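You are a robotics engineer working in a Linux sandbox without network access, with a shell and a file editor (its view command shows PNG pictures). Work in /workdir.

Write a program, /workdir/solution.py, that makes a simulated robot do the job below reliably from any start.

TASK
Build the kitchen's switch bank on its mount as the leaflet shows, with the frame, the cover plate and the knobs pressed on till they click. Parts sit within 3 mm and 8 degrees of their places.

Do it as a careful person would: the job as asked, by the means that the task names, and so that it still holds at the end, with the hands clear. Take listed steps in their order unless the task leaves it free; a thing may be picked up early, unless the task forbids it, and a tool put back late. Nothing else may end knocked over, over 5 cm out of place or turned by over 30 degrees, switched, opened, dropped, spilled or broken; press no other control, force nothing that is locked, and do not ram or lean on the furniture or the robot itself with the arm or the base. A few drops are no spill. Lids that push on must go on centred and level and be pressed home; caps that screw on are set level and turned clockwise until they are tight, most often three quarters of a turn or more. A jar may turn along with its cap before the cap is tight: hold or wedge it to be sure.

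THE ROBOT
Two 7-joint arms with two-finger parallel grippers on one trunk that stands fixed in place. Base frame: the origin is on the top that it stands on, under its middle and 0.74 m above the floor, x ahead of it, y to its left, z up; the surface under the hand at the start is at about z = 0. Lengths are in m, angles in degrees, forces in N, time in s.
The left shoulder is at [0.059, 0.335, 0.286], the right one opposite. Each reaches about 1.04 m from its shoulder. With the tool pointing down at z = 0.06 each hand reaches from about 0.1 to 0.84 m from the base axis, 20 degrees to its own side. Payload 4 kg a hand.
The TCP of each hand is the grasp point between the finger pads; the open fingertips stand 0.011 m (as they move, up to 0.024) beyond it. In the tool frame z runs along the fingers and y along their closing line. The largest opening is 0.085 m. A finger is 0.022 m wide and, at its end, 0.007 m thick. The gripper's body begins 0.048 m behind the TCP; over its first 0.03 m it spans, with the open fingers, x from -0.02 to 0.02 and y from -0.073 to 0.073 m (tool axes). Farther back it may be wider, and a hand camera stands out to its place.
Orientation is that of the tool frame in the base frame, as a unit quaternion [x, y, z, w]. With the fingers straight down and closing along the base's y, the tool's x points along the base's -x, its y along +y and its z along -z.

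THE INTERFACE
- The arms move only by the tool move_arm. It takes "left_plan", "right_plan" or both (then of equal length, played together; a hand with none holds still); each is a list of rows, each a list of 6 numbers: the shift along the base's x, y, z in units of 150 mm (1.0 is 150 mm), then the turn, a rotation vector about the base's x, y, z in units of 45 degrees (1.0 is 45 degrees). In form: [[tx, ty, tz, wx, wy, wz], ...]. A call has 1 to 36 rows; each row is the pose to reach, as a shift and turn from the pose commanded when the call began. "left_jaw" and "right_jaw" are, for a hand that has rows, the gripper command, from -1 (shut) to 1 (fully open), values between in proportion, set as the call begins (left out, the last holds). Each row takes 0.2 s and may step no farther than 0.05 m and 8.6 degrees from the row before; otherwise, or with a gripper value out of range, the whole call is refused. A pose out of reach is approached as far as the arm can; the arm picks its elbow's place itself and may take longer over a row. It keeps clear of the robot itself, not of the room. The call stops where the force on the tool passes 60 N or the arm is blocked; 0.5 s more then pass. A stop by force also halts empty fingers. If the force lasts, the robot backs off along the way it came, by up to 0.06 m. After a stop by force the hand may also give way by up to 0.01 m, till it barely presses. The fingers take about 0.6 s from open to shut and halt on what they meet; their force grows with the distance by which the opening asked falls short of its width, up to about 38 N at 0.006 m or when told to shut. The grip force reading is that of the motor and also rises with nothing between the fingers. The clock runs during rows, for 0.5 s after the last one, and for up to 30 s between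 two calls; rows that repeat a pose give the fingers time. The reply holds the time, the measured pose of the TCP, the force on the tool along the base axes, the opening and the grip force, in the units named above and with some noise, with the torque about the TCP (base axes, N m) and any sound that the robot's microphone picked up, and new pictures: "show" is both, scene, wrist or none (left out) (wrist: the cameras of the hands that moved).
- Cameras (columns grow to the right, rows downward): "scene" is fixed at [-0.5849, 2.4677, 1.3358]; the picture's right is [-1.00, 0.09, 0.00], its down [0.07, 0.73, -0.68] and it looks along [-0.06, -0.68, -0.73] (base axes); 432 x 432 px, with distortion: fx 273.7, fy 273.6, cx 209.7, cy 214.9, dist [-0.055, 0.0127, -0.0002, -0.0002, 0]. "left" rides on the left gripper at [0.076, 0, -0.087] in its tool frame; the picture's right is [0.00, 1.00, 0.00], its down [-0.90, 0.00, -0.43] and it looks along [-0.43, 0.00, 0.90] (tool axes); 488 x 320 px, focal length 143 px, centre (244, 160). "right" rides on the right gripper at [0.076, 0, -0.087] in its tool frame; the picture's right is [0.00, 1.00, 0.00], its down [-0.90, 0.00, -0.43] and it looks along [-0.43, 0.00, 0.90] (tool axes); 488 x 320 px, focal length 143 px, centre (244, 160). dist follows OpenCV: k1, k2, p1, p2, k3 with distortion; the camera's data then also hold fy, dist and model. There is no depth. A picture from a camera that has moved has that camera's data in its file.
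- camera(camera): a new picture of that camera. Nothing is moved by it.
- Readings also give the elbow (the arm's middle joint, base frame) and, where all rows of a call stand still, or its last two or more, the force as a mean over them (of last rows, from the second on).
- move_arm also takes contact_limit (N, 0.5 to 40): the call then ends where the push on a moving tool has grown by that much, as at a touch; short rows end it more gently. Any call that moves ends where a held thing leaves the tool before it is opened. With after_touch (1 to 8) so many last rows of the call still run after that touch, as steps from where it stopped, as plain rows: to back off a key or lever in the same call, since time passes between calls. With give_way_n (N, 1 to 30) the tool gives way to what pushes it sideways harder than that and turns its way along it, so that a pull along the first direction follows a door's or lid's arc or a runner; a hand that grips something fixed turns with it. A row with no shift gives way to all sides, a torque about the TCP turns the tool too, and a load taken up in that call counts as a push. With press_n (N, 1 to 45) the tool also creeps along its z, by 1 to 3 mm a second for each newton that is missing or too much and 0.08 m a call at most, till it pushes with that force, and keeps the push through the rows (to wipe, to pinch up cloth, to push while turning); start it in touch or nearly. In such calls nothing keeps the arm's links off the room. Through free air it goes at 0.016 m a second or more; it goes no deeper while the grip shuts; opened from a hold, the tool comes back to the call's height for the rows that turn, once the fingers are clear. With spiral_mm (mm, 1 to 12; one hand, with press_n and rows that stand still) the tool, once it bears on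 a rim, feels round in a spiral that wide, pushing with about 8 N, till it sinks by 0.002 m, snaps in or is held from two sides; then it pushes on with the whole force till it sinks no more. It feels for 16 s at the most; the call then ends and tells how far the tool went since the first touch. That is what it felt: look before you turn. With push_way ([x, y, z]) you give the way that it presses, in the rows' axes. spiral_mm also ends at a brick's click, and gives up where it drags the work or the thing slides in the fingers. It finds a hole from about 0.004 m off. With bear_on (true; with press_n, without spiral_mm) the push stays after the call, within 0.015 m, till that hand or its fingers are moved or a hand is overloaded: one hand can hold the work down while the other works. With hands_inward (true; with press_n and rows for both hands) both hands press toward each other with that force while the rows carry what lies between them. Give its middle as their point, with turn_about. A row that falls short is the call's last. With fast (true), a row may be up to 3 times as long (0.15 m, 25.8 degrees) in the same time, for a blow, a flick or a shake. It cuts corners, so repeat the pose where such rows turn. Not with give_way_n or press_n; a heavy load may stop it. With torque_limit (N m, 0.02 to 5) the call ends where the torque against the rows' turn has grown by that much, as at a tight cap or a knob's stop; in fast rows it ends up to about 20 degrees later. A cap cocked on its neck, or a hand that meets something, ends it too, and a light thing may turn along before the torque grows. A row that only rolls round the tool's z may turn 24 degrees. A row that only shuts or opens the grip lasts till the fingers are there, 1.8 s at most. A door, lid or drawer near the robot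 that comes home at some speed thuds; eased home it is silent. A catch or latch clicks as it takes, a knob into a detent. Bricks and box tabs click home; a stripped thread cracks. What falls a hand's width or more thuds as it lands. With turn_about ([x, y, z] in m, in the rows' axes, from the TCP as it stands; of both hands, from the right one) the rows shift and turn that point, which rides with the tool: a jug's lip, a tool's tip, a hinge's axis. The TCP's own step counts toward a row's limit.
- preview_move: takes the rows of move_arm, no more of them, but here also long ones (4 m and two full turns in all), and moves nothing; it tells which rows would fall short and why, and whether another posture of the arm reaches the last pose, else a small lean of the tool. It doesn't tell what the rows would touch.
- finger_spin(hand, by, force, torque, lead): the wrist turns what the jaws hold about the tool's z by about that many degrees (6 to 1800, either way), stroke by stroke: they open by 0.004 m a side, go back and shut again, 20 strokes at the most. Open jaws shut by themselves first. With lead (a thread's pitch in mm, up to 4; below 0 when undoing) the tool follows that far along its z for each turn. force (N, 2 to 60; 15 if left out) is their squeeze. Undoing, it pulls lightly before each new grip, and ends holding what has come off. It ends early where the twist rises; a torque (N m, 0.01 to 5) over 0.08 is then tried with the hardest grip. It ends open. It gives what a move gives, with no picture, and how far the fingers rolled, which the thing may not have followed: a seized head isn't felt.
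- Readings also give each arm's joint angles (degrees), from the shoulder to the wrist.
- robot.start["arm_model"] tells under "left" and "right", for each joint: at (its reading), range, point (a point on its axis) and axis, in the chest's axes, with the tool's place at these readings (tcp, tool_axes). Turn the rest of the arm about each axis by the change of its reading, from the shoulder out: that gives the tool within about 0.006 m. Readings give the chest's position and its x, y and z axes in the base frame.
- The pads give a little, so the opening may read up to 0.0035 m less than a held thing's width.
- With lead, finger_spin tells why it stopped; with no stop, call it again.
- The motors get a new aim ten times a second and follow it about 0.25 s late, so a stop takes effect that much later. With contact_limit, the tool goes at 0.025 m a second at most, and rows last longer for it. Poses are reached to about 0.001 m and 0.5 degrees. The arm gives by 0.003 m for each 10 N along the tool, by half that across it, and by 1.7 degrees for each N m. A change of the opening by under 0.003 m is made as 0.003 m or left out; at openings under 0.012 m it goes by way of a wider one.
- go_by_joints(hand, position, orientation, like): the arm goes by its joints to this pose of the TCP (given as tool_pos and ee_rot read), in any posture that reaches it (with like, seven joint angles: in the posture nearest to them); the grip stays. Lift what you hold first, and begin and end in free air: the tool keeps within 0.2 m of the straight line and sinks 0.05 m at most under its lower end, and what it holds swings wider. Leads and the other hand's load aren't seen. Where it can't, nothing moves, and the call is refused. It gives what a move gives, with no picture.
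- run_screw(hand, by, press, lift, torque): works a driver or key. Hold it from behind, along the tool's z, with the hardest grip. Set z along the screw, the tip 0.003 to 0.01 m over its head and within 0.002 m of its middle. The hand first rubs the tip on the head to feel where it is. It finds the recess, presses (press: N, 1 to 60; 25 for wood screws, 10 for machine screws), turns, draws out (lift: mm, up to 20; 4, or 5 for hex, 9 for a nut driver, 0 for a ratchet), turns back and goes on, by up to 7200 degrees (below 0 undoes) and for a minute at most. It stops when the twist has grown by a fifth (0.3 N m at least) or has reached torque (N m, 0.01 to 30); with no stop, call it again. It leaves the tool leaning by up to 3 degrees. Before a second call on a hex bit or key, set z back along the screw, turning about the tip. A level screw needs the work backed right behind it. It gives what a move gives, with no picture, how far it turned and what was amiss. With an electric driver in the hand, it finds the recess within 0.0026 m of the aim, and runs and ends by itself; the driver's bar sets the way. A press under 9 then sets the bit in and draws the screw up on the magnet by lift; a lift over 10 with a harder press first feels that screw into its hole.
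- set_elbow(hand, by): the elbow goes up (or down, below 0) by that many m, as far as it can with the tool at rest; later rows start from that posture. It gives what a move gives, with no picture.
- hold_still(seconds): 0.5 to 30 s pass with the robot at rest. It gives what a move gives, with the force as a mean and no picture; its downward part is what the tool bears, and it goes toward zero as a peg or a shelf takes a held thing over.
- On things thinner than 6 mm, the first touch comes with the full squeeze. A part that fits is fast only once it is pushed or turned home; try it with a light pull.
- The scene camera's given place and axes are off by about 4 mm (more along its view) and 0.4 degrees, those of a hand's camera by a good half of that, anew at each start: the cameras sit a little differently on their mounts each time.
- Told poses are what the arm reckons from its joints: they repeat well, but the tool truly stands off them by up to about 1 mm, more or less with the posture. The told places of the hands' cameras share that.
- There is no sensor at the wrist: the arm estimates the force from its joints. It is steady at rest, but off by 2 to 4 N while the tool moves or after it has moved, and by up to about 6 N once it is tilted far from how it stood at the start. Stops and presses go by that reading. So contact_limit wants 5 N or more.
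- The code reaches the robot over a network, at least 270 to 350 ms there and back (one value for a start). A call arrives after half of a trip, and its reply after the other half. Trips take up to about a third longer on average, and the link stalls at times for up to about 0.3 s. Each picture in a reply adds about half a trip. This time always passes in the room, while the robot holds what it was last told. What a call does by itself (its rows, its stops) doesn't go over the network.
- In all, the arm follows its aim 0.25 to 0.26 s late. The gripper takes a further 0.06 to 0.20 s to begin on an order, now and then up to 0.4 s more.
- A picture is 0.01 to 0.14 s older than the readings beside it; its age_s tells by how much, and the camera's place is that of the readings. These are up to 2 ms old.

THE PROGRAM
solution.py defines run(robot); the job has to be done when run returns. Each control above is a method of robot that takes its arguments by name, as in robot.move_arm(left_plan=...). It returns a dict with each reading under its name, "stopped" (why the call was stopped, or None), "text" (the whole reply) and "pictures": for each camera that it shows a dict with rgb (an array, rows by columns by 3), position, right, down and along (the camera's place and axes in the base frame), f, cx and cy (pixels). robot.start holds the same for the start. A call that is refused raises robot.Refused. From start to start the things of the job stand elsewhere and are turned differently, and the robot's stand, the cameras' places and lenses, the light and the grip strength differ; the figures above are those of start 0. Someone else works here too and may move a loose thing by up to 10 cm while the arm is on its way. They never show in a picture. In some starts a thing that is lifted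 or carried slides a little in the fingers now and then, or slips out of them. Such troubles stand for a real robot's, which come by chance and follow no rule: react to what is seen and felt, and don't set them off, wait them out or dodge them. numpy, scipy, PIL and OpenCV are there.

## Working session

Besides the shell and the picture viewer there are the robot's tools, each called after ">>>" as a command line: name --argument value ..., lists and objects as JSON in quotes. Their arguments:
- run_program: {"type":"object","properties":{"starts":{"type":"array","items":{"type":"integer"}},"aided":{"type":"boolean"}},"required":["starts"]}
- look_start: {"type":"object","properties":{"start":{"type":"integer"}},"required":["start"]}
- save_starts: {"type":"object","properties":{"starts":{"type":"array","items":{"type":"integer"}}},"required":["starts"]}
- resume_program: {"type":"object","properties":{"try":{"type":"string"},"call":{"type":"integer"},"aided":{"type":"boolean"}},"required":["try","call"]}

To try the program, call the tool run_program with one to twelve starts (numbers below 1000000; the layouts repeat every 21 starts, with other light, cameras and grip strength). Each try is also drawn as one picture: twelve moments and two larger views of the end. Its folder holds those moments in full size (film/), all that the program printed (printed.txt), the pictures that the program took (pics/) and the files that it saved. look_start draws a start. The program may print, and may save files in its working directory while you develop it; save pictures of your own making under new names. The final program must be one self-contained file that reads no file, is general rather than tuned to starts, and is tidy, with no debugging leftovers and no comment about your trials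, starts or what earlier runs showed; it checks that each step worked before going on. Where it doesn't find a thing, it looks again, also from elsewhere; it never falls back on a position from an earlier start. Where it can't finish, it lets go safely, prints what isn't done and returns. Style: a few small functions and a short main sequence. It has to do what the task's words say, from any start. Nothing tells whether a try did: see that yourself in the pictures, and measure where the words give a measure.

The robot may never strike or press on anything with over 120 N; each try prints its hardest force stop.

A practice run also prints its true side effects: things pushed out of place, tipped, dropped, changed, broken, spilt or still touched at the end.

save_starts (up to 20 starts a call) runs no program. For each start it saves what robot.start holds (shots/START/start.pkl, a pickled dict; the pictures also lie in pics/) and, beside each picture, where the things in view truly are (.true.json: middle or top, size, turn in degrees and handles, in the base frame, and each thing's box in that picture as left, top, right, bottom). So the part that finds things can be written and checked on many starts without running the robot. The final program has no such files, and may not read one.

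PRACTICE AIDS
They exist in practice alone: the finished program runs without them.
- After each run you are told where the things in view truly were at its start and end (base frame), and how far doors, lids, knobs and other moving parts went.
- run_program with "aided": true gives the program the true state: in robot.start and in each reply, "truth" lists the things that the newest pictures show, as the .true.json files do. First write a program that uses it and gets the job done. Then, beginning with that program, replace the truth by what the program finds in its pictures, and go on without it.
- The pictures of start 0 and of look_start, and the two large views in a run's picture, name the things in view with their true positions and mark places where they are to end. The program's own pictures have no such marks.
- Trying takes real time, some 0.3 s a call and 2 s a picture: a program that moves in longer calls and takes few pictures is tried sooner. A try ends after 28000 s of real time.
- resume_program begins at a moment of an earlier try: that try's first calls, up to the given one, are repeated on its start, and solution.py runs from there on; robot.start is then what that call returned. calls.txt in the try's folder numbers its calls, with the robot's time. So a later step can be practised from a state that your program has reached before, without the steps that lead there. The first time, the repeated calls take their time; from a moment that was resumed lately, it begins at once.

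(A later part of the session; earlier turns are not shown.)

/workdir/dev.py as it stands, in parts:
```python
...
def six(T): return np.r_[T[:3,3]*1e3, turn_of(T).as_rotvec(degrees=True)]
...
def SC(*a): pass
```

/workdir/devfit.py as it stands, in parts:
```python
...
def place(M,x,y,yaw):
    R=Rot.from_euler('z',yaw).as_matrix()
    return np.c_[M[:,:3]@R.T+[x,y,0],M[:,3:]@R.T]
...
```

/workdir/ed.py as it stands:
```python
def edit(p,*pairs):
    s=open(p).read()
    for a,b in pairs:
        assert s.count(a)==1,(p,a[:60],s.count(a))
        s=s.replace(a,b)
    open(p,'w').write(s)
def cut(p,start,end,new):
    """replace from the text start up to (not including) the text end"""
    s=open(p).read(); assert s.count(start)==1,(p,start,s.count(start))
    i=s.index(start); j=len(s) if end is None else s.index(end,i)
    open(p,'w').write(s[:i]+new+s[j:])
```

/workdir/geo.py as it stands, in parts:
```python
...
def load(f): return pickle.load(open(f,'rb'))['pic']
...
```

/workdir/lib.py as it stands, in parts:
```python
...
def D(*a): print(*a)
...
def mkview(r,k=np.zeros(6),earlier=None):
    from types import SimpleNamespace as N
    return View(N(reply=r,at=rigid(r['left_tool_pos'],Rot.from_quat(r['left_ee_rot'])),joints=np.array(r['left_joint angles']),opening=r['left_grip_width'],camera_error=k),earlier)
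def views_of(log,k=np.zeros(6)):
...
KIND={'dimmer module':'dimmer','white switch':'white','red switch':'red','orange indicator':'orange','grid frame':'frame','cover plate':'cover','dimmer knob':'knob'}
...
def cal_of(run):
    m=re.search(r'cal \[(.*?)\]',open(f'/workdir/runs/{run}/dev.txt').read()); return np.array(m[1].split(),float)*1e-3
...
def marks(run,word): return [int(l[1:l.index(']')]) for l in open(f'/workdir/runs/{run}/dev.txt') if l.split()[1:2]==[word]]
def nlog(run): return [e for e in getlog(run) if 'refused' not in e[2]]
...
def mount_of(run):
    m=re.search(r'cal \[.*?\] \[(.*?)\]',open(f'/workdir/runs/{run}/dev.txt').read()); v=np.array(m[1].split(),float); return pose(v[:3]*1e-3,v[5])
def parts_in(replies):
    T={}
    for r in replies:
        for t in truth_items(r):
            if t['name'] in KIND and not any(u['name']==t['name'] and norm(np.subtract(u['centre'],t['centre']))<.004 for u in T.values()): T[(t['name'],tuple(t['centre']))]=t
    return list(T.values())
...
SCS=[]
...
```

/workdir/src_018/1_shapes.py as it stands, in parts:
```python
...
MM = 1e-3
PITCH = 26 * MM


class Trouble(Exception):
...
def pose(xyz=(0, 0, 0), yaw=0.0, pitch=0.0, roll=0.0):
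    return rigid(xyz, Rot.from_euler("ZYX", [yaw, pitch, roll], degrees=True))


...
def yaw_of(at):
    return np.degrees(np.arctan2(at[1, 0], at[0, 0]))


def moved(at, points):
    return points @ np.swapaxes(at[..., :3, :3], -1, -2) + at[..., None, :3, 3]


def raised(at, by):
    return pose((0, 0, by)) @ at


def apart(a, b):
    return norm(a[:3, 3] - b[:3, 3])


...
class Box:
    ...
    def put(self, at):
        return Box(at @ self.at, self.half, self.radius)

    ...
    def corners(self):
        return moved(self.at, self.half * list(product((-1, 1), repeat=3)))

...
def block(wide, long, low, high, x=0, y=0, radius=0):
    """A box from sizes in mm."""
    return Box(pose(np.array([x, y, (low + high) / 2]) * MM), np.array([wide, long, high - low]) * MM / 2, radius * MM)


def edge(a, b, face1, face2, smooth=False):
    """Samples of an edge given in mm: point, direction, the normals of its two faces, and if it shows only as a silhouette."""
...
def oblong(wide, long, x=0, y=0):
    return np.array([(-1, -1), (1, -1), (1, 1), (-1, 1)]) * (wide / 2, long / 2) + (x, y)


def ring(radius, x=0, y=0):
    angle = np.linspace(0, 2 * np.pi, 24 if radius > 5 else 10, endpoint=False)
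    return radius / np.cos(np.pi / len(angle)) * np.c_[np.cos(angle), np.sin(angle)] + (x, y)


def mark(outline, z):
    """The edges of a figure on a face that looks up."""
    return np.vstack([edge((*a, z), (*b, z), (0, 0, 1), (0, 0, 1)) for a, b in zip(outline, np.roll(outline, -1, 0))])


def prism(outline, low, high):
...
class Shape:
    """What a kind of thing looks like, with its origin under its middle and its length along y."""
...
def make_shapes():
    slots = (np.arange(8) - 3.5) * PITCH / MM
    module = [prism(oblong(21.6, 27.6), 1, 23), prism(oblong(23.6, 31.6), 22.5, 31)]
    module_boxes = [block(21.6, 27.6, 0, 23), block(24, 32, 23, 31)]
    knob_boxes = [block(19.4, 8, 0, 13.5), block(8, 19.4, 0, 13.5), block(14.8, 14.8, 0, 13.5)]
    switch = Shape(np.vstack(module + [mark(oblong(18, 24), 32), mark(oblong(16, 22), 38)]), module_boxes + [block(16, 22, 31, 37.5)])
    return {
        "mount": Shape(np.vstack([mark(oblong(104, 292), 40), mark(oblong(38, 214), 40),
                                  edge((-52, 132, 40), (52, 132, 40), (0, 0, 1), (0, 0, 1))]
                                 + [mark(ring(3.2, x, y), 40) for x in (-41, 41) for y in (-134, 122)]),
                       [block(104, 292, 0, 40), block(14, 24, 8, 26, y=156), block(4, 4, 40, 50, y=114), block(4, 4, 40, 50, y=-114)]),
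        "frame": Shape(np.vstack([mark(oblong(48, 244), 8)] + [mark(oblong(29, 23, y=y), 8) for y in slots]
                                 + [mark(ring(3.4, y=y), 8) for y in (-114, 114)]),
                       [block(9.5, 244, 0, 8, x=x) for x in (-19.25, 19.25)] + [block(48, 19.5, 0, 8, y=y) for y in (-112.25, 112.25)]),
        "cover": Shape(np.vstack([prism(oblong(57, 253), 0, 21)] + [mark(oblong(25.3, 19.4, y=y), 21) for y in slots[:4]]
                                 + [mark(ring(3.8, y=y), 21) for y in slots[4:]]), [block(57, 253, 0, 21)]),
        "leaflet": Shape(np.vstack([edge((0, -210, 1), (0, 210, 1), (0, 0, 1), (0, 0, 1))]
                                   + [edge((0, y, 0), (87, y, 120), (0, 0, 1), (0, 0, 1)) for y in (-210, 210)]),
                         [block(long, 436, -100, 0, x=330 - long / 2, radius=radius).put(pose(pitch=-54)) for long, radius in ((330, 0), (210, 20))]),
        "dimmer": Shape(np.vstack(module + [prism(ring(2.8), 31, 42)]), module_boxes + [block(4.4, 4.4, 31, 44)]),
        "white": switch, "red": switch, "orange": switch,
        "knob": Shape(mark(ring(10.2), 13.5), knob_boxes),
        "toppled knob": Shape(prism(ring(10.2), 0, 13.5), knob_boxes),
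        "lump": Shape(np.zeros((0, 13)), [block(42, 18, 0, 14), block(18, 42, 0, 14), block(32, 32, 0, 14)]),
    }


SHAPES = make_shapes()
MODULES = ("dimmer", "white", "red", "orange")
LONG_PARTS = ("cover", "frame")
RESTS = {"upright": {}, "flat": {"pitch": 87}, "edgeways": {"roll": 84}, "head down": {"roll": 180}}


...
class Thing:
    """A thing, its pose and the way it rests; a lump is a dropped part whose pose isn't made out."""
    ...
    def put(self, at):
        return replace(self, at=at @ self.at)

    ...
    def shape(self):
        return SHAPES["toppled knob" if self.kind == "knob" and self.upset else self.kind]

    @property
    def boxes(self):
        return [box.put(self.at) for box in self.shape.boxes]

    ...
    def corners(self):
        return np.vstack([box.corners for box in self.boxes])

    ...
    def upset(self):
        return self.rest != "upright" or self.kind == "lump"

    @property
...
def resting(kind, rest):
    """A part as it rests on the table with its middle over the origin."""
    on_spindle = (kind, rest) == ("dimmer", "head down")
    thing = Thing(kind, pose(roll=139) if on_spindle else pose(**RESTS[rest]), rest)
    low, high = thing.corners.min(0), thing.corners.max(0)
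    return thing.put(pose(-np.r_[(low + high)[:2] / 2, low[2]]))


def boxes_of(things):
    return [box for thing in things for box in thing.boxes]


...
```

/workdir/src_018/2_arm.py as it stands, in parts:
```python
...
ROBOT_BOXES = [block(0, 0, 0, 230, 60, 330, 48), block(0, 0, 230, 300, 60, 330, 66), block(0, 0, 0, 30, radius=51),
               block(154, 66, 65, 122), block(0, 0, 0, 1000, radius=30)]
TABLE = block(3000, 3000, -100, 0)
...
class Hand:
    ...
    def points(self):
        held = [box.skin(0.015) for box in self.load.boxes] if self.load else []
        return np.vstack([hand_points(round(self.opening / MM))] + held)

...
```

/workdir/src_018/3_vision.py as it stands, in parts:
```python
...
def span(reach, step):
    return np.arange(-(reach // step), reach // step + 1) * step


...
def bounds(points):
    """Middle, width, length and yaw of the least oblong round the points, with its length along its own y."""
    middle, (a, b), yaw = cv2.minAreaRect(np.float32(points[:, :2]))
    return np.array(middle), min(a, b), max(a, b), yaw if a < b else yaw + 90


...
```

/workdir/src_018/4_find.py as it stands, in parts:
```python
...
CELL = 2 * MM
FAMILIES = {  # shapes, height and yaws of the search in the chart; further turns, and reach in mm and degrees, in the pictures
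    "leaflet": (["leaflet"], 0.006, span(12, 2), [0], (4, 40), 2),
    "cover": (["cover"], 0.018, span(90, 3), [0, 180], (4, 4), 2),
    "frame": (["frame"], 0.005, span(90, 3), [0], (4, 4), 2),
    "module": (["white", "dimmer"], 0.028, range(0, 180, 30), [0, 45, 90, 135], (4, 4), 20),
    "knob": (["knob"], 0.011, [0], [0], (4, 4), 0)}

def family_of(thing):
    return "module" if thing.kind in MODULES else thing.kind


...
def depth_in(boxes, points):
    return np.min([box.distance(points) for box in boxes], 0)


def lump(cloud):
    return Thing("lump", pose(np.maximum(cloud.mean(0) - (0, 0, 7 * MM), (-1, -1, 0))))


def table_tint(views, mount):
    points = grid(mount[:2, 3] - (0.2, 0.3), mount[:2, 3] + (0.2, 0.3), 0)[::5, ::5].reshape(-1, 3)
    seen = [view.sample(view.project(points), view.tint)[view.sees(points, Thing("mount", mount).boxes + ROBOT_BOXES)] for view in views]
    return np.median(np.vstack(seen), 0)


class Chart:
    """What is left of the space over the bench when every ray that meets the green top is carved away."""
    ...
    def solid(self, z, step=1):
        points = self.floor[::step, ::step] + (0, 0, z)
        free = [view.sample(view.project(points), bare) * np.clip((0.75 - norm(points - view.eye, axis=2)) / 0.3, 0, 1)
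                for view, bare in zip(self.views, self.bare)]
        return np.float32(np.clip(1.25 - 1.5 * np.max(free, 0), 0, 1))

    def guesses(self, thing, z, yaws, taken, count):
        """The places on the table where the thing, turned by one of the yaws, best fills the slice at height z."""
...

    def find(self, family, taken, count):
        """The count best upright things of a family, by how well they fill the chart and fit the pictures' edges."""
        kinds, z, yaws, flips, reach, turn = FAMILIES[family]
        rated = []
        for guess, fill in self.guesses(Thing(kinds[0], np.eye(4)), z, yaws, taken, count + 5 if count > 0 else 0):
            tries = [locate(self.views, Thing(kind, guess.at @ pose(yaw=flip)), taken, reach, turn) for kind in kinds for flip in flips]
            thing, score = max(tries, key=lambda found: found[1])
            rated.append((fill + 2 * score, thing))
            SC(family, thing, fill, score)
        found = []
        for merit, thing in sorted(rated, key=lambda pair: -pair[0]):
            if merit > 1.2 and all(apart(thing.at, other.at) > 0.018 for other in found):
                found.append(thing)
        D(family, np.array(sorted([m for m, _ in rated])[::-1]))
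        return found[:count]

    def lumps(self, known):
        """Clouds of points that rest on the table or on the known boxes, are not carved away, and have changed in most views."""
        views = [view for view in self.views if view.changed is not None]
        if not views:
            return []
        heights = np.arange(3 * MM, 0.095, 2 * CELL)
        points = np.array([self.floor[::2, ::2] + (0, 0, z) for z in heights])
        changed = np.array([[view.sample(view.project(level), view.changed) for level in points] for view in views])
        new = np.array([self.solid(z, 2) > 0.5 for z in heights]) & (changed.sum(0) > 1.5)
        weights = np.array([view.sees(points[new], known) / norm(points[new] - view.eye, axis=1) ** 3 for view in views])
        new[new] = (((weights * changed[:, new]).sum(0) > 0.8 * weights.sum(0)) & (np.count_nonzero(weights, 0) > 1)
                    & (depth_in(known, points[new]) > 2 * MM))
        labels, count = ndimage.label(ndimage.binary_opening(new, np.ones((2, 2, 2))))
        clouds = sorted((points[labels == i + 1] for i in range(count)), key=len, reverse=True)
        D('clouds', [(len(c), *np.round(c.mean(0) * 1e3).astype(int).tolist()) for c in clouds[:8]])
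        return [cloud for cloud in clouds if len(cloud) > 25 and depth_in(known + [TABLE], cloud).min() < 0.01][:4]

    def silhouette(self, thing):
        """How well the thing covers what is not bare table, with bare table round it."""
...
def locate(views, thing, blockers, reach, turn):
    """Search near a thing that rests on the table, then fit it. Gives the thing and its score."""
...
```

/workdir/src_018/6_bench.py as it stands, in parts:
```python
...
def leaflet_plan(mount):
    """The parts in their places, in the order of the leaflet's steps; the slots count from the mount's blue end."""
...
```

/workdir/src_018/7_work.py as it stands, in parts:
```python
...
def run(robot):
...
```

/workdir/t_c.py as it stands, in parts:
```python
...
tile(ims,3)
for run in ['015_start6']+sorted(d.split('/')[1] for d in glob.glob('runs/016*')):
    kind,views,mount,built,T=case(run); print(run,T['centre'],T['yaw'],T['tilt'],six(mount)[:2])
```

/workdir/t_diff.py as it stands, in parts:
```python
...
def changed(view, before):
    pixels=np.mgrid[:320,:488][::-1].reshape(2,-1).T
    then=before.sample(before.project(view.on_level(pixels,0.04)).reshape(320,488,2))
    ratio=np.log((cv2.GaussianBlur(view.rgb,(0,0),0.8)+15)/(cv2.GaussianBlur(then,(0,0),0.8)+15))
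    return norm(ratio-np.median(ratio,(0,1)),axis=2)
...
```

View /workdir/v/a.png

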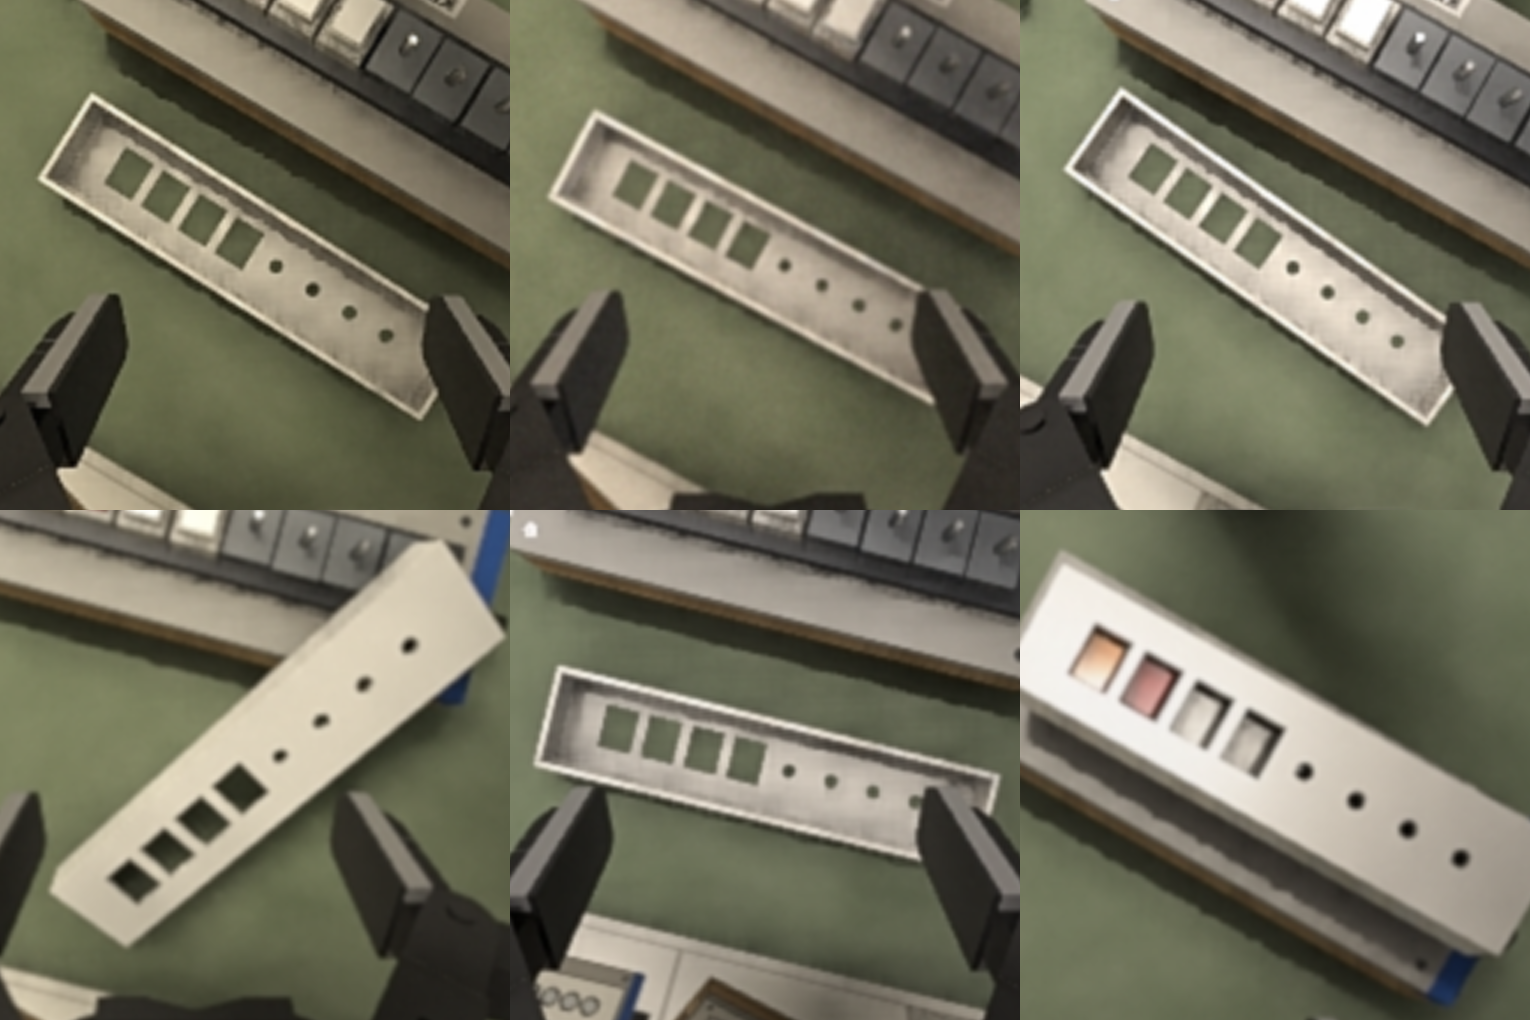

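```bash
cd /workdir; cp -r src src_018; cat ed.py; sed -i "s#runs/{run}\*/log.pkl')\[0\]#runs/{run}/log.pkl')[0]#" lib.py; grep -n "def getlog" lib.py; cat t_det.py; cat exp_drop2.py
```

```text
def edit(p,*pairs):
    s=open(p).read()
    for a,b in pairs:
        assert s.count(a)==1,(p,a[:60],s.count(a))
        s=s.replace(a,b)
    open(p,'w').write(s)
def cut(p,start,end,new):
    """replace from the text start up to (not including) the text end"""
    s=open(p).read(); assert s.count(start)==1,(p,start,s.count(start))
    i=s.index(start); j=len(s) if end is None else s.index(end,i)
    open(p,'w').write(s[:i]+new+s[j:])
6:def getlog(run): return pickle.load(open(glob.glob(f'/workdir/runs/{run}/log.pkl')[0],'rb'))
from lib import *
import lib,sys,collections
from multiprocessing import Pool
lib.D=lambda *a:None
def one(run):
    log=nlog(run); k=cal_of(run); mount=mount_of(run); n=marks(run,'cal')[0]
    rs=[e[2] for e in log[1:n+1] if 'left' in (e[2].get('pictures') or {})]
    views=[mkview(r,k) for r in rs]; T=parts_in([log[0][2]]+rs)
    T+=[t for r in rs for t in truth_items(r) if t['name']=='switch leaflet'][:1]
    chart=Chart(views,mount); found=[]; del SCS[:]
    for fam,c in (('leaflet',1),('cover',1),('frame',1),('module',8),('knob',4)):
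        found+=chart.find(fam,boxes_of([Thing('mount',mount)]+found)+ROBOT_BOXES,c)
    out=[]
    for fam,th,fill,sc in SCS:
        c=[np.array(t['centre'][:2]) for t in T if (KIND.get(t['name'],'leaflet') in (MODULES if fam=='module' else (fam,)))]
        d=min([norm(x-th.footing[:2,3]) for x in c] or [-1])
        if fam=='leaflet': d=abs(c[0][1]-th.at[1,3])
        out.append((fam,d,fill,sc,th in found,run))
    return out
if __name__=='__main__':
    runs=[d.split('/')[1] for p in sys.argv[1:] for d in sorted(glob.glob(f'runs/{p}*'))]
    res=sum(Pool(2).map(one,runs),[]); pickle.dump(res,open('det.pk','wb'))
    for fam in FAMILIES:
        a=np.array([r[1:5] for r in res if r[0]==fam],float); tr=a[a[:,3]>0]; fa=a[a[:,0]>.02]
        print(fam,len(tr),'err',np.sort(tr[:,0])[-4:]*1e3,'fill',np.sort(tr[:,1])[:3],'score',np.sort(tr[:,2])[:4],'merit',np.sort(tr[:,1]+2*tr[:,2])[:4])
        hi=fa[fa[:,1]+2*fa[:,2]>1.1]; print('   false >1.1:',len(hi),'score',np.sort(hi[:,2])[-5:],'merit',np.sort(hi[:,1]+2*hi[:,2])[-5:])

_dice = []
def HOOK(bench, carry):
    """practice only: drop some parts on purpose"""
    hand = bench.hand
    if not _dice: _dice.append(np.random.default_rng(int(abs(bench.loose[0].at[1, 3]) * 1e5) + SEED)); _dice.append(set())
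    dice, done = _dice
    goal = bench.todo[0]
    if carry.leave.thing.at[2, 3] < 0.03 or goal in done or goal.kind not in DROP_KINDS: return
    done.add(goal)
    if dice.random() > (0.4 if goal.kind in MODULES else 0.7): return
    a, b = hand.at, carry.leave.lift @ carry.leave.tool
    share = dice.choice([0.0, 0.0, 0.2, 0.8, 1.0])
    if share > 0.5: bench.go(pose(np.r_[(a - b)[:2, 3] * (1 - share) + dice.normal(0, 0.01, 2), 0.005]) @ b)
    elif share: bench.go(pose(np.r_[(b - a)[:2, 3] * share, 0.06 * share]) @ a)
    tip = Rot.from_rotvec(np.r_[dice.normal(0, 14, 2), 0] * (0.15 if goal.kind in ('frame', 'cover') else 1), degrees=True)
    hand.move(rigid(hand.at[:3, 3] + (0, 0, 0.004), tip * turn_of(hand.at)))
    hand.move(pose(np.r_[dice.normal(0, 0.01, 2), 0.005]) @ hand.at, step=0.01, opening=carry.grasp.opening + 0.01)
    hand.load = None
    hand.move(raised(hand.at, 0.04))
    D('DROP', goal.kind, share, six(hand.at)[:3])
    raise Trouble('dropped for practice')
SEED = 0
DROP_KINDS = MODULES + ('knob',)
```

```bash
cd /workdir; python - <<'E'
from ed import *
p='src/1_shapes.py'
edit(p,('''def mark(outline, z):
    """The edges of a figure on a face that looks up."""
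    return np.vstack([edge((*a, z), (*b, z), (0, 0, 1), (0, 0, 1)) for a, b in zip(outline, np.roll(outline, -1, 0))])
''','''def mark(outline, z, face=(0, 0, 1)):
    """The edges of a figure on a level face."""
    return np.vstack([edge((*a, z), (*b, z), face, face) for a, b in zip(outline, np.roll(outline, -1, 0))])
'''),
('''    switch = Shape(''','''    cover_holes = [oblong(25.3, 19.4, y=y) for y in slots[:4]] + [ring(3.8, y=y) for y in slots[4:]]
    switch = Shape('''),
('''        "cover": Shape(np.vstack([prism(oblong(57, 253), 0, 21)] + [mark(oblong(25.3, 19.4, y=y), 21) for y in slots[:4]]
                                 + [mark(ring(3.8, y=y), 21) for y in slots[4:]]), [block(57, 253, 0, 21)]),
''','''        "cover": Shape(np.vstack([prism(oblong(57, 253), 0, 21)] + [mark(hole, 21) for hole in cover_holes]), [block(57, 253, 0, 21)]),
        "upset cover": Shape(np.vstack([prism(oblong(57, 253), 0, 21)] + [mark(hole, 18.5, DOWN) for hole in cover_holes]),
                             [block(57, 253, 18.5, 21)] + [block(3, 253, 0, 21, x=x) for x in (-27, 27)]),
'''),
('"toppled knob": Shape','"upset knob": Shape'),
('''block(32, 32, 0, 14)]),
''','''block(32, 32, 0, 14)]),
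        "long lump": Shape(np.zeros((0, 13)), [block(52, 248, 0, 22)]),
'''),
('''PITCH = 26 * MM
''','''PITCH = 26 * MM
DOWN = (0, 0, -1)
'''),
('''LONG_PARTS = ("cover", "frame")
''','''LONG_PARTS = ("cover", "frame")
LUMPS = ("lump", "long lump")
'''),
('''        return SHAPES["toppled knob" if self.kind == "knob" and self.upset else self.kind]
''','''        return self.upset and SHAPES.get("upset " + self.kind) or SHAPES[self.kind]
'''),
('''        return self.rest != "upright" or self.kind == "lump"
''','''        return self.rest != "upright" or self.kind in LUMPS

    @property
    def long(self):
        return self.kind in (*LONG_PARTS, "long lump")
'''),
('''    """A part as it rests on the table with its middle over the origin."""
    on_spindle = (kind, rest) == ("dimmer", "head down")
    thing = Thing(kind, pose(roll=139) if on_spindle else pose(**RESTS[rest]), rest)
''','''    """A part as it rests on the table with its middle over the origin; head down, a dimmer tilts and the frame looks the same."""
    turn = {("dimmer", "head down"): {"roll": 139}, ("frame", "head down"): {}}.get((kind, rest), RESTS[rest])
    thing = Thing(kind, pose(**turn), rest)
'''))

p='src/4_find.py'
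cut(p,'FAMILIES = {','def family_of','''FAMILIES = {  # looks, height and yaws of the search in the chart; further turns, and reach in mm and degrees, in the pictures
    "leaflet": ([("leaflet", "upright")], 0.006, span(12, 2), [0], (4, 40), 2),
    "cover": ([("cover", "upright"), ("cover", "head down")], 0.018, span(90, 3), [0, 180], (4, 4), 2),
    "frame": ([("frame", "upright")], 0.005, span(90, 3), [0], (4, 4), 2),
    "module": ([("white", "upright"), ("dimmer", "upright")], 0.028, range(0, 180, 30), [0, 45, 90, 135], (4, 4), 20),
    "knob": ([("knob", "upright")], 0.011, [0], [0], (4, 4), 0)}


''')
edit(p,('''def lump(cloud):
    return Thing("lump", pose(np.maximum(cloud.mean(0) - (0, 0, 7 * MM), (-1, -1, 0))))
''','''def lump(cloud):
    middle, _, long, yaw = bounds(cloud)
    if long < 0.15:
        return Thing("lump", pose((*cloud.mean(0)[:2], 0 if cloud[:, 2].min() < 0.02 else cloud[:, 2].mean() - 7 * MM)))
    spine = np.polyfit(moved(inv(pose((*middle, 0), yaw)), cloud)[:, 1], cloud, 1)
    return Thing("long lump", pose(spine[1], np.degrees(np.arctan2(-spine[0, 0], spine[0, 1])), roll=np.degrees(np.arctan(spine[0, 2])))
                 @ pose((0, 0, -14 * MM)))
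'''),
('''        """The count best upright things of a family, by''','''        """The count best things of a family, by'''),
('''        kinds, z, yaws, flips, reach, turn = FAMILIES[family]
''','''        looks, z, yaws, flips, reach, turn = FAMILIES[family]
'''),
('''Thing(kinds[0], np.eye(4)), z, yaws''','''resting(*looks[0]), z, yaws'''),
('''            tries = [locate(self.views, Thing(kind, guess.at @ pose(yaw=flip)), taken, reach, turn) for kind in kinds for flip in flips]
''','''            tries = [locate(self.views, resting(*look).put(guess.footing @ pose(yaw=flip)), taken, reach, turn) for look in looks for flip in flips]
'''),
('''            SC(family, thing, fill, score)
''','''            SC(family, thing, fill, score, tries)
'''),
('''    def lumps(self, known):
        """Clouds of points that rest on the table or on the known boxes, are not carved away, and have changed in most views."""
''','''    def lumps(self, known, handled):
        """Clouds of points that rest on something, are not carved away, and have changed in most views or lie in the handled boxes."""
'''),
('''        new = np.array([self.solid(z, 2) > 0.5 for z in heights]) & (changed.sum(0) > 1.5)
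''','''        solid = np.array([self.solid(z, 2) > 0.5 for z in heights])
        new = solid & (changed.sum(0) > 1.5)
'''),
('''        new[new] = (((weights * changed[:, new]).sum(0) > 0.8 * weights.sum(0)) & (np.count_nonzero(weights, 0) > 1)
                    & (depth_in(known, points[new]) > 2 * MM))
''','''        new[new] = ((weights * changed[:, new]).sum(0) > 0.8 * weights.sum(0)) & (np.count_nonzero(weights, 0) > 1)
        new[solid] |= depth_in(handled + [TABLE], points[solid]) < 0
        new[new] = depth_in(known, points[new]) > 2 * MM
'''),
('''cloud).min() < 0.01][:4]''','''cloud).min() < 0.017][:4]'''))
E
grep -n "leaflet" src/1_shapes.py | head
```

```text
160:        "leaflet": Shape(np.vstack([edge((0, -210, 1), (0, 210, 1), (0, 0, 1), (0, 0, 1))]
```

```bash
cd /workdir; python - <<'E'
from ed import *
p='src/1_shapes.py'
edit(p,('''    thing = Thing(kind, pose(**turn), rest)
    low, high = thing.corners.min(0), thing.corners.max(0)
    return thing.put(pose(-np.r_[(low + high)[:2] / 2, low[2]]))
''','''    thing = Thing(kind, pose(**turn), rest)
    low, high = thing.corners.min(0), thing.corners.max(0)
    return thing.put(pose(-np.r_[(low + high)[:2] / 2, low[2]])) if turn else thing
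'''),
('''[block(42, 18, 0, 14), block(18, 42, 0, 14), block(32, 32, 0, 14)]''','''[block(42, 18, 0, 22), block(18, 42, 0, 22), block(32, 32, 0, 22)]'''))
p='src/4_find.py'
cut(p,'def lump(cloud)','def table_tint','''def lump(cloud):
    middle, _, long, yaw = bounds(cloud)
    if long < 0.15:
        return Thing("lump", pose(np.maximum(cloud.mean(0) - (0, 0, 14 * MM), (-1, -1, 0))))
    (x, y, z), middle = np.polyfit(moved(inv(pose((*middle, 0), yaw)), cloud)[:, 1], cloud, 1)
    return Thing("long lump", pose(middle, np.degrees(np.arctan2(-x, y)), roll=np.degrees(np.arctan(z))) @ pose((0, 0, -14 * MM)))


''')
E
cat > t_long.py <<'E'
from lib import *
import lib,sys,time
from multiprocessing import Pool
lib.D=lambda *a:None
def case(run):
    log=nlog(run); k=cal_of(run); mount=mount_of(run)
    n=(marks(run,'DROP') or [37])[-1] if run!='015_start6' else 37
    kind='cover' if run.startswith('017') else 'frame'
    allv=[(i,e[2]) for i,e in enumerate(log) if i and 'left' in (e[2].get('pictures') or {})]
    now=[r for i,r in allv if i>n][:10]; views=[]
    for r in now:
        old=[q for i,q in allv if i<=n and norm(np.subtract(q['left_tool_pos'],r['left_tool_pos']))<.003 and abs(np.dot(q['left_ee_rot'],r['left_ee_rot']))>.999][-1]
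        views.append(mkview(r,k,mkview(old,k)))
    built=[Thing('mount',mount)]+(leaflet_plan(mount)[:9] if kind=='cover' else [])
    T=[t for t in parts_in(now) if KIND[t['name']]==kind][0]
    T0=[t for t in parts_in([r for i,r in allv[:11]]) if KIND[t['name']]==kind][0]
    return kind,views,mount,built,T,Thing(kind,pose((*T0['centre'][:2],0),T0['yaw']+90))
def one(run):
    kind,views,mount,built,T,old=case(run)
    chart=Chart(views,mount); found=[]
    taken=lambda: boxes_of(built+found)+ROBOT_BOXES
    found+=chart.find('leaflet',taken(),1)
    if kind=='frame': found+=chart.find('cover',taken(),1)
    clouds=chart.lumps(taken(),old.boxes); del SCS[:]; up=chart.find(kind,taken(),1)
    def err(t):
        mid=t.corners.mean(0)
        return 'd%s yaw%.1f tilt%.0f'%(np.round((mid-T['centre'])*1e3,1),(yaw_of(t.footing)+90-T['yaw']+90)%180-90,np.degrees(np.arccos(min(1,t.at[2,2]))))
    s=f"{run} z{T['centre'][2]} tilt{T['tilt']} clouds {[(len(c),round(bounds(c)[2]*1e3)) for c in clouds]} "+(err(lump(clouds[0])) if clouds else '')
    best=max(SCS,key=lambda a:a[2]+2*a[3])
    s+="\n     best "+err(best[1])+' fill %.2f score %.2f sil %.2f'%(best[2],best[3],chart.silhouette(best[1]))+' '+str(np.array([x for _,x in best[4]]))
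    return s
if __name__=='__main__':
    runs=[d.split('/')[1] for p in sys.argv[1:] for d in sorted(glob.glob(f'runs/{p}*'))]
    for s in Pool(2).map(one,runs): print(s)
E
OMP_NUM_THREADS=1 python t_long.py 015_start6 016 017 2>&1 | cut -c1-200 | tail -40
```

```text
015_start6 z0.046 tilt4 clouds [(4561, 252)] d[-3.1  5.4  5.5] yaw-4.3 tilt1
     best d[-187.2  357.2  -42. ] yaw84.2 tilt0 fill 0.25 score 0.05 sil 0.04 [0.05]
016_start0 z0.051 tilt0 clouds [(10470, 264)] d[6.7 3.1 8.5] yaw0.6 tilt0
     best d[-320.5 -316.7  -47. ] yaw89.1 tilt0 fill 0.23 score 0.12 sil 0.00 [0.12]
016_start1 z0.004 tilt180 clouds [(352, 148), (112, 44)] d[-3.7 60.2  7. ] yaw-2.0 tilt0
     best d[ 0.3  1.  -0. ] yaw-0.2 tilt0 fill 0.80 score 0.45 sil 0.28 [0.45]
016_start10 z0.004 tilt0 clouds [(486, 156), (228, 201), (110, 76)] d[-16.   45.8   1.8] yaw-8.6 tilt1
     best d[-1.1 -0.6 -0. ] yaw0.5 tilt0 fill 0.68 score 0.48 sil 0.16 [0.48]
016_start3 z0.004 tilt0 clouds [(704, 240), (64, 32), (30, 12), (29, 16)] d[-12.3   0.3   0.4] yaw-0.4 tilt0
     best d[ 2.1  0.5 -0. ] yaw-0.3 tilt0 fill 0.77 score 0.53 sil 0.23 [0.53]
016_start4 z0.004 tilt180 clouds [(371, 108), (249, 116), (42, 16), (32, 16)] d[ 6.1 82.8  7. ] yaw0.0 tilt0
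     best d[-0.3 -0.7 -0. ] yaw0.2 tilt0 fill 0.83 score 0.40 sil 0.26 [0.4]
016_start5 z0.023 tilt61 clouds [(1047, 240), (54, 40), (32, 28), (28, 20)] d[-6.3  1.8 15.7] yaw-0.4 tilt1
     best d[-292.4 -466.3  -19. ] yaw0.8 tilt0 fill 0.32 score 0.09 sil 0.00 [0.09]
016_start8 z0.048 tilt9 clouds [(6794, 252)] d[-3.   3.9  9.5] yaw0.6 tilt1
     best d[-155.6  371.6  -44. ] yaw-89.3 tilt0 fill 0.25 score 0.04 sil 0.02 [0.04]
016_start9 z0.044 tilt0 clouds [(7033, 252)] d[-2.7  1.7 15.5] yaw-0.7 tilt0
     best d[-354.8 -303.4  -40. ] yaw88.1 tilt0 fill 0.24 score 0.09 sil 0.00 [0.09]
017_start13 z0.01 tilt180 clouds [(6222, 257)] d[0.4 1.7 8.3] yaw0.8 tilt4
     best d[ 271.6 -460.4   -2.6] yaw-86.4 tilt180 fill 0.84 score 0.15 sil 0.02 [0.13 0.15 0.15 0.14]
017_start15 z0.01 tilt180 clouds [(7920, 252)] d[ 0.4  0.4 10.9] yaw0.9 tilt4
     best d[ 0.3  0.1 -2.6] yaw0.3 tilt180 fill 0.50 score 0.65 sil 0.26 [0.41 0.43 0.41 0.65]
017_start16 z0.01 tilt180 clouds [(6227, 257), (176, 52), (100, 32)] d[-0.1  0.4  6.8] yaw0.3 tilt2
     best d[ 273.1 -470.    -2.6] yaw-83.9 tilt180 fill 0.55 score 0.19 sil 0.03 [0.13 0.18 0.19 0.15]
017_start17 z0.041 tilt19 clouds [(9526, 260)] d[ 0.5 -0.3  2.1] yaw-0.1 tilt10
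     best d[ 281.9 -506.5  -30.5] yaw32.6 tilt0 fill 0.83 score 0.17 sil 0.02 [0.13 0.17 0.16 0.13]
017_start18 z0.01 tilt180 clouds [(7010, 256)] d[1.9 0.7 9.1] yaw1.0 tilt2
     best d[ 1.2  1.1 -2.6] yaw0.3 tilt180 fill 0.52 score 0.69 sil 0.23 [0.47 0.47 0.45 0.69]
017_start19 z0.062 tilt2 clouds [(12066, 280)] d[8.3 3.8 2.3] yaw0.8 tilt1
     best d[ 393.  -466.4  -51.5] yaw-88.7 tilt0 fill 0.49 score 0.18 sil 0.02 [0.15 0.18 0.17 0.15]
```

```bash
cd /workdir; cat > t_c.py <<'E'
from t_long import *
for run in ['017_start13','017_start16']:
    kind,views,mount,built,T,old=case(run)
    chart=Chart(views,mount); tk=boxes_of(built+chart.find('leaflet',boxes_of(built)+ROBOT_BOXES,1))+ROBOT_BOXES
    del SCS[:]; chart.find('cover',tk,1); print(T['centre'],T['yaw'])
    for a in SCS: print(six(a[1].footing)[[0,1,5]],round(a[2],2),np.array([x for _,x in a[4]]))
    for z in (.006,.01,.014,.018): print(z,[(six(g.at)[[0,1,5]].round().tolist(),round(float(f),2)) for g,f in chart.guesses(resting('cover','upright'),z,span(90,3),tk,3)])
E
OMP_NUM_THREADS=1 python t_c.py | cut -c1-200
```

```text
[0.326, 0.493, 0.01] -92.0
[597.56  32.6  -88.45] 0.84 [0.13 0.15 0.15 0.14]
[618.2   32.99 -88.35] 0.75 [0.09 0.12 0.13 0.09]
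[583.26  31.99  91.28] 0.71 [0.09 0.1  0.09 0.1 ]
[553.22  31.27  91.17] 0.55 [0.06 0.06 0.06 0.07]
[ 80.13 847.93 -89.87] 0.43 [0.06 0.06 0.06 0.06]
[-139.84  295.3  -179.77] 0.41 [0.06 0.06 0.06 0.07]
0.006 [([325.0, 493.0, 0.0], 0.55), ([85.0, 847.0, -90.0], 0.43), ([105.0, 847.0, -90.0], 0.41)]
0.01 [([599.0, 31.0, -87.0], 0.55), ([623.0, 31.0, -87.0], 0.49), ([325.0, 495.0, 0.0], 0.44)]
0.014 [([599.0, 31.0, -90.0], 0.71), ([623.0, 31.0, -90.0], 0.64), ([579.0, 31.0, -90.0], 0.59)]
0.018 [([599.0, 31.0, -90.0], 0.84), ([619.0, 31.0, -90.0], 0.75), ([579.0, 31.0, -90.0], 0.71)]
[0.376, 0.446, 0.01] -96.0
[649.1  -24.03 -89.85] 0.55 [0.13 0.18 0.19 0.15]
[669.72 -23.71  90.77] 0.47 [0.02 0.05 0.04 0.04]
[128.51 797.56 -89.73] 0.44 [0.06 0.06 0.06 0.06]
[634.13 -24.5   89.6 ] 0.42 [0.04 0.06 0.06 0.06]
[148.11 797.62 -89.74] 0.42 [0.06 0.05 0.06 0.05]
[115.57 797.56  90.27] 0.42 [0.08 0.08 0.08 0.08]
0.006 [([375.0, 447.0, -6.0], 0.62), ([137.0, 799.0, -90.0], 0.43), ([157.0, 799.0, -90.0], 0.41)]
0.01 [([375.0, 447.0, -6.0], 0.52), ([653.0, -19.0, -90.0], 0.49), ([673.0, -19.0, -90.0], 0.45)]
0.014 [([651.0, -19.0, -90.0], 0.58), ([671.0, -19.0, -90.0], 0.52), ([375.0, 447.0, -6.0], 0.46)]
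0.018 [([651.0, -19.0, -90.0], 0.55), ([671.0, -19.0, -90.0], 0.47), ([133.0, 795.0, -90.0], 0.44)]
```

```bash
cd /workdir; python - <<'E'
from ed import *
p='src/4_find.py'
cut(p,'FAMILIES = {','def family_of','''FAMILIES = {  # looks, heights and yaws of the search in the chart; further turns, and reach in mm and degrees, in the pictures
    "leaflet": ([("leaflet", "upright")], [0.006], span(12, 2), [0], (4, 40), 2),
    "cover": ([("cover", "upright"), ("cover", "head down")], [0.018, 0.005], span(90, 3), [0, 180], (4, 4), 2),
    "frame": ([("frame", "upright")], [0.005], span(90, 3), [0], (4, 4), 2),
    "module": ([("white", "upright"), ("dimmer", "upright")], [0.028], range(0, 180, 30), [0, 45, 90, 135], (4, 4), 20),
    "knob": ([("knob", "upright")], [0.011], [0], [0], (4, 4), 0)}


''')
cut(p,'def lump(cloud)','def table_tint','''def lump(cloud):
    """A stand-in for the part that a cloud of points belongs to."""
    middle, _, long, yaw = bounds(cloud)
    kind, at = "lump", pose(cloud.mean(0))
    if long > 0.15:
        (x, y, z), middle = np.polyfit(moved(inv(pose((*middle, 0), yaw)), cloud)[:, 1], cloud, 1)
        kind, at = "long lump", pose(middle, np.degrees(np.arctan2(-x, y)), roll=np.degrees(np.arctan(z)))
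    return Thing(kind, raised(at, max(np.percentile(moved(inv(at), cloud)[:, 2], 5) - 0.01, -at[2, 3])))


''')
cut(p,'    def find(self','    def lumps','''    def find(self, family, taken, count):
        """The count best things of a family, by how well they fill the chart and fit the pictures' edges."""
        looks, heights, yaws, flips, reach, turn = FAMILIES[family]
        guesses = (guess for z in heights for guess in self.guesses(resting(*looks[0]), z, yaws, taken, count + 5))
        rated = []
        while sum(merit > 1.7 for merit, _ in distinct(rated)) < count and (pair := next(guesses, None)):
            guess, fill = pair
            tries = [locate(self.views, resting(*look).put(guess.at @ pose(yaw=flip)), taken, reach, turn) for look in looks for flip in flips]
            thing, score = max(tries, key=lambda found: found[1])
            rated.append((fill + 2 * score, thing))
            SC(family, thing, fill, score, tries)
        D(family, np.array([m for m, _ in distinct(rated)]))
        return [thing for merit, thing in distinct(rated)[:count] if merit > 1.2]

''')
edit(p,('''def table_tint''','''def distinct(rated):
    """Pairs of merit and thing, the best first, without the worse ones at the same place."""
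    kept = []
    for merit, thing in sorted(rated, key=lambda pair: -pair[0]):
        if all(apart(thing.footing, other.footing) > 0.018 for _, other in kept):
            kept.append((merit, thing))
    return kept


def table_tint'''))
E
sed -i 's/for fam,th,fill,sc in SCS/for fam,th,fill,sc,_ in SCS/' t_det.py
ls runs | cut -d_ -f1 | uniq -c | tr '\n' ' '; time OMP_NUM_THREADS=1 python t_det.py 013 015 016 017 2>&1 | cut -c1-220 | tail -12;  OMP_NUM_THREADS=1 python t_long.py 017 2>&1 | cut -c1-200 | tail -12
```

```text
      1 002       1 003       1 004       1 005       2 006      10 007      10 008       1 009       5 010       4 011       2 012      12 013       6 014       6 015       8 016       6 017       4 018       1 019 leaflet 32 err [4.15 4.61 4.8  6.07] fill [0.34 0.36 0.38] score [0.5  0.52 0.54 0.56] merit [1.49 1.53 1.61 1.61]
   false >1.1: 5 score [0.45 0.46 0.46 0.47 0.49] merit [1.14 1.15 1.21 1.22 1.26]
cover 32 err [1.57 1.84 1.91 2.39] fill [0.64 0.66 0.67] score [0.65 0.65 0.66 0.66] merit [1.95 1.99 1.99 1.99]
   false >1.1: 12 score [0.15 0.16 0.16 0.16 0.17] merit [1.15 1.15 1.16 1.18 1.18]
frame 32 err [1.45 1.59 1.77 1.85] fill [0.49 0.55 0.57] score [0.34 0.38 0.4  0.41] merit [1.42 1.44 1.47 1.48]
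   false >1.1: 0 score [] merit []
module 255 err [2.11 2.2  2.32 2.45] fill [0.62 0.65 0.68] score [0.21 0.22 0.25 0.26] merit [1.24 1.26 1.33 1.33]
   false >1.1: 0 score [] merit []
knob 128 err [2.4  2.41 2.68 2.83] fill [0.62 0.68 0.77] score [0.33 0.39 0.39 0.39] merit [1.4  1.5  1.54 1.63]
   false >1.1: 0 score [] merit []
017_start13 z0.01 tilt180 clouds [(6222, 257)] d[0.4 0.7 1. ] yaw0.8 tilt4
     best d[ 0.1  0.2 -2.6] yaw0.3 tilt180 fill 0.58 score 0.67 sil 0.24 [0.4  0.42 0.4  0.67]
017_start15 z0.01 tilt180 clouds [(7920, 252)] d[ 0.4 -0.5  1. ] yaw0.9 tilt4
     best d[ 0.3  0.1 -2.6] yaw0.3 tilt180 fill 0.50 score 0.65 sil 0.26 [0.41 0.43 0.41 0.65]
017_start16 z0.01 tilt180 clouds [(6227, 257), (176, 52), (100, 32)] d[-0.1 -0.2  1. ] yaw0.3 tilt2
     best d[ 0.   0.1 -2.6] yaw0.0 tilt180 fill 0.65 score 0.68 sil 0.23 [0.43 0.43 0.41 0.68]
017_start17 z0.041 tilt19 clouds [(9526, 260)] d[  2.6  -1.6 -23.5] yaw-0.1 tilt10
     best d[ 281.9 -506.5  -30.5] yaw32.6 tilt0 fill 0.83 score 0.17 sil 0.02 [0.13 0.17 0.16 0.13]
017_start18 z0.01 tilt180 clouds [(7010, 256)] d[1.9 0.2 1. ] yaw1.0 tilt2
     best d[ 1.2  1.1 -2.6] yaw0.3 tilt180 fill 0.52 score 0.69 sil 0.23 [0.47 0.47 0.45 0.69]
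017_start19 z0.062 tilt2 clouds [(12066, 280)] d[  8.3   3.9 -16.4] yaw0.8 tilt1
     best d[ 396.7 -129.1  -54.6] yaw88.0 tilt180 fill 0.39 score 0.41 sil -0.01 [0.41 0.38 0.41 0.38]
real	4m34.198s
user	8m45.275s
sys	0m4.812s
```

```bash
cd /workdir; sed -i 's/out.append((fam,d,fill,sc,th in found,run))/out.append((fam,d,fill,sc,th in found,run,chart.silhouette(th)))/' t_det.py; cat >> t_det.py <<'E'
        print('   sil true',np.sort([r[6] for r in res if r[0]==fam and r[4]])[:6],'false',np.sort([r[6] for r in res if r[0]==fam and r[1]>.02 and r[2]+2*r[3]>.9])[-6:])
E
time OMP_NUM_THREADS=1 python t_det.py 013 015 016 017 2>&1 | cut -c1-220 | grep -v false\ \> | tail -12
```

```text
leaflet 32 err [4.15 4.61 4.8  6.07] fill [0.34 0.36 0.38] score [0.5  0.52 0.54 0.56] merit [1.49 1.53 1.61 1.61]
   sil true [0. 0. 0. 0. 0. 0.] false [0. 0. 0. 0. 0. 0.]
cover 32 err [1.57 1.84 1.91 2.39] fill [0.64 0.66 0.67] score [0.65 0.65 0.66 0.66] merit [1.95 1.99 1.99 1.99]
   sil true [0.26 0.27 0.28 0.29 0.29 0.29] false [0.02 0.02 0.03 0.03 0.04 0.04]
frame 32 err [1.45 1.59 1.77 1.85] fill [0.49 0.55 0.57] score [0.34 0.38 0.4  0.41] merit [1.42 1.44 1.47 1.48]
   sil true [0.13 0.14 0.16 0.18 0.18 0.18] false [0.02 0.03 0.03 0.04 0.05]
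module 255 err [2.11 2.2  2.32 2.45] fill [0.62 0.65 0.68] score [0.21 0.22 0.25 0.26] merit [1.24 1.26 1.33 1.33]
   sil true [0.1  0.13 0.14 0.14 0.14 0.15] false [0.12 0.14 0.14 0.15 0.15 0.17]
knob 128 err [2.4  2.41 2.68 2.83] fill [0.62 0.68 0.77] score [0.33 0.39 0.39 0.39] merit [1.4  1.5  1.54 1.63]
   sil true [0.02 0.05 0.09 0.1  0.1  0.11] false [-0.05 -0.04  0.02]
real	4m8.440s
user	7m55.225s
sys	0m5.063s
```

```bash
cd /workdir; python - <<'E'
import pickle,numpy as np
np.set_printoptions(precision=2,suppress=True)
res=pickle.load(open('det.pk','rb'))
for w in (0,1,2):
  for fam in ('leaflet','cover','frame','module','knob'):
    m=lambda r:r[2]+2*r[3]+w*r[6]
    print(w,fam,np.sort([m(r) for r in res if r[0]==fam and r[4]])[:4],np.sort([m(r) for r in res if r[0]==fam and r[1]>.02])[-4:])
print([(r[5],round(r[1],3),round(r[2]+2*r[3],2)) for r in res if r[0]=='module' and r[1]>.02 and r[2]+2*r[3]>.95])
E
```

```text
0 leaflet [1.49 1.53 1.61 1.61] [1.15 1.21 1.22 1.26]
0 cover [1.95 1.99 1.99 1.99] [1.15 1.16 1.18 1.18]
0 frame [1.42 1.44 1.47 1.48] [0.91 0.91 0.91 0.92]
0 module [1.24 1.26 1.33 1.33] [0.92 0.96 1.   1.03]
0 knob [1.4  1.5  1.54 1.63] [0.66 0.92 0.92 0.93]
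1 leaflet [1.49 1.53 1.61 1.61] [1.15 1.21 1.22 1.26]
1 cover [2.24 2.25 2.27 2.27] [1.17 1.2  1.2  1.21]
1 frame [1.55 1.62 1.64 1.67] [0.94 0.94 0.95 0.96]
1 module [1.37 1.42 1.51 1.52] [1.06 1.11 1.16 1.2 ]
1 knob [1.53 1.62 1.69 1.84] [0.77 0.87 0.88 0.95]
2 leaflet [1.49 1.53 1.61 1.61] [1.15 1.21 1.22 1.26]
2 cover [2.5  2.53 2.55 2.56] [1.2  1.23 1.24 1.24]
2 frame [1.69 1.77 1.8  1.83] [0.96 0.97 0.99 1.01]
2 module [1.51 1.57 1.66 1.71] [1.2  1.26 1.31 1.37]
2 knob [1.65 1.74 1.83 1.96] [0.84 0.85 0.87 0.98]
[('013_start24', np.float64(0.46), np.float64(0.96)), ('013_start24', np.float64(0.473), np.float64(1.03)), ('013_start36', np.float64(0.517), np.float64(1.0))]
```

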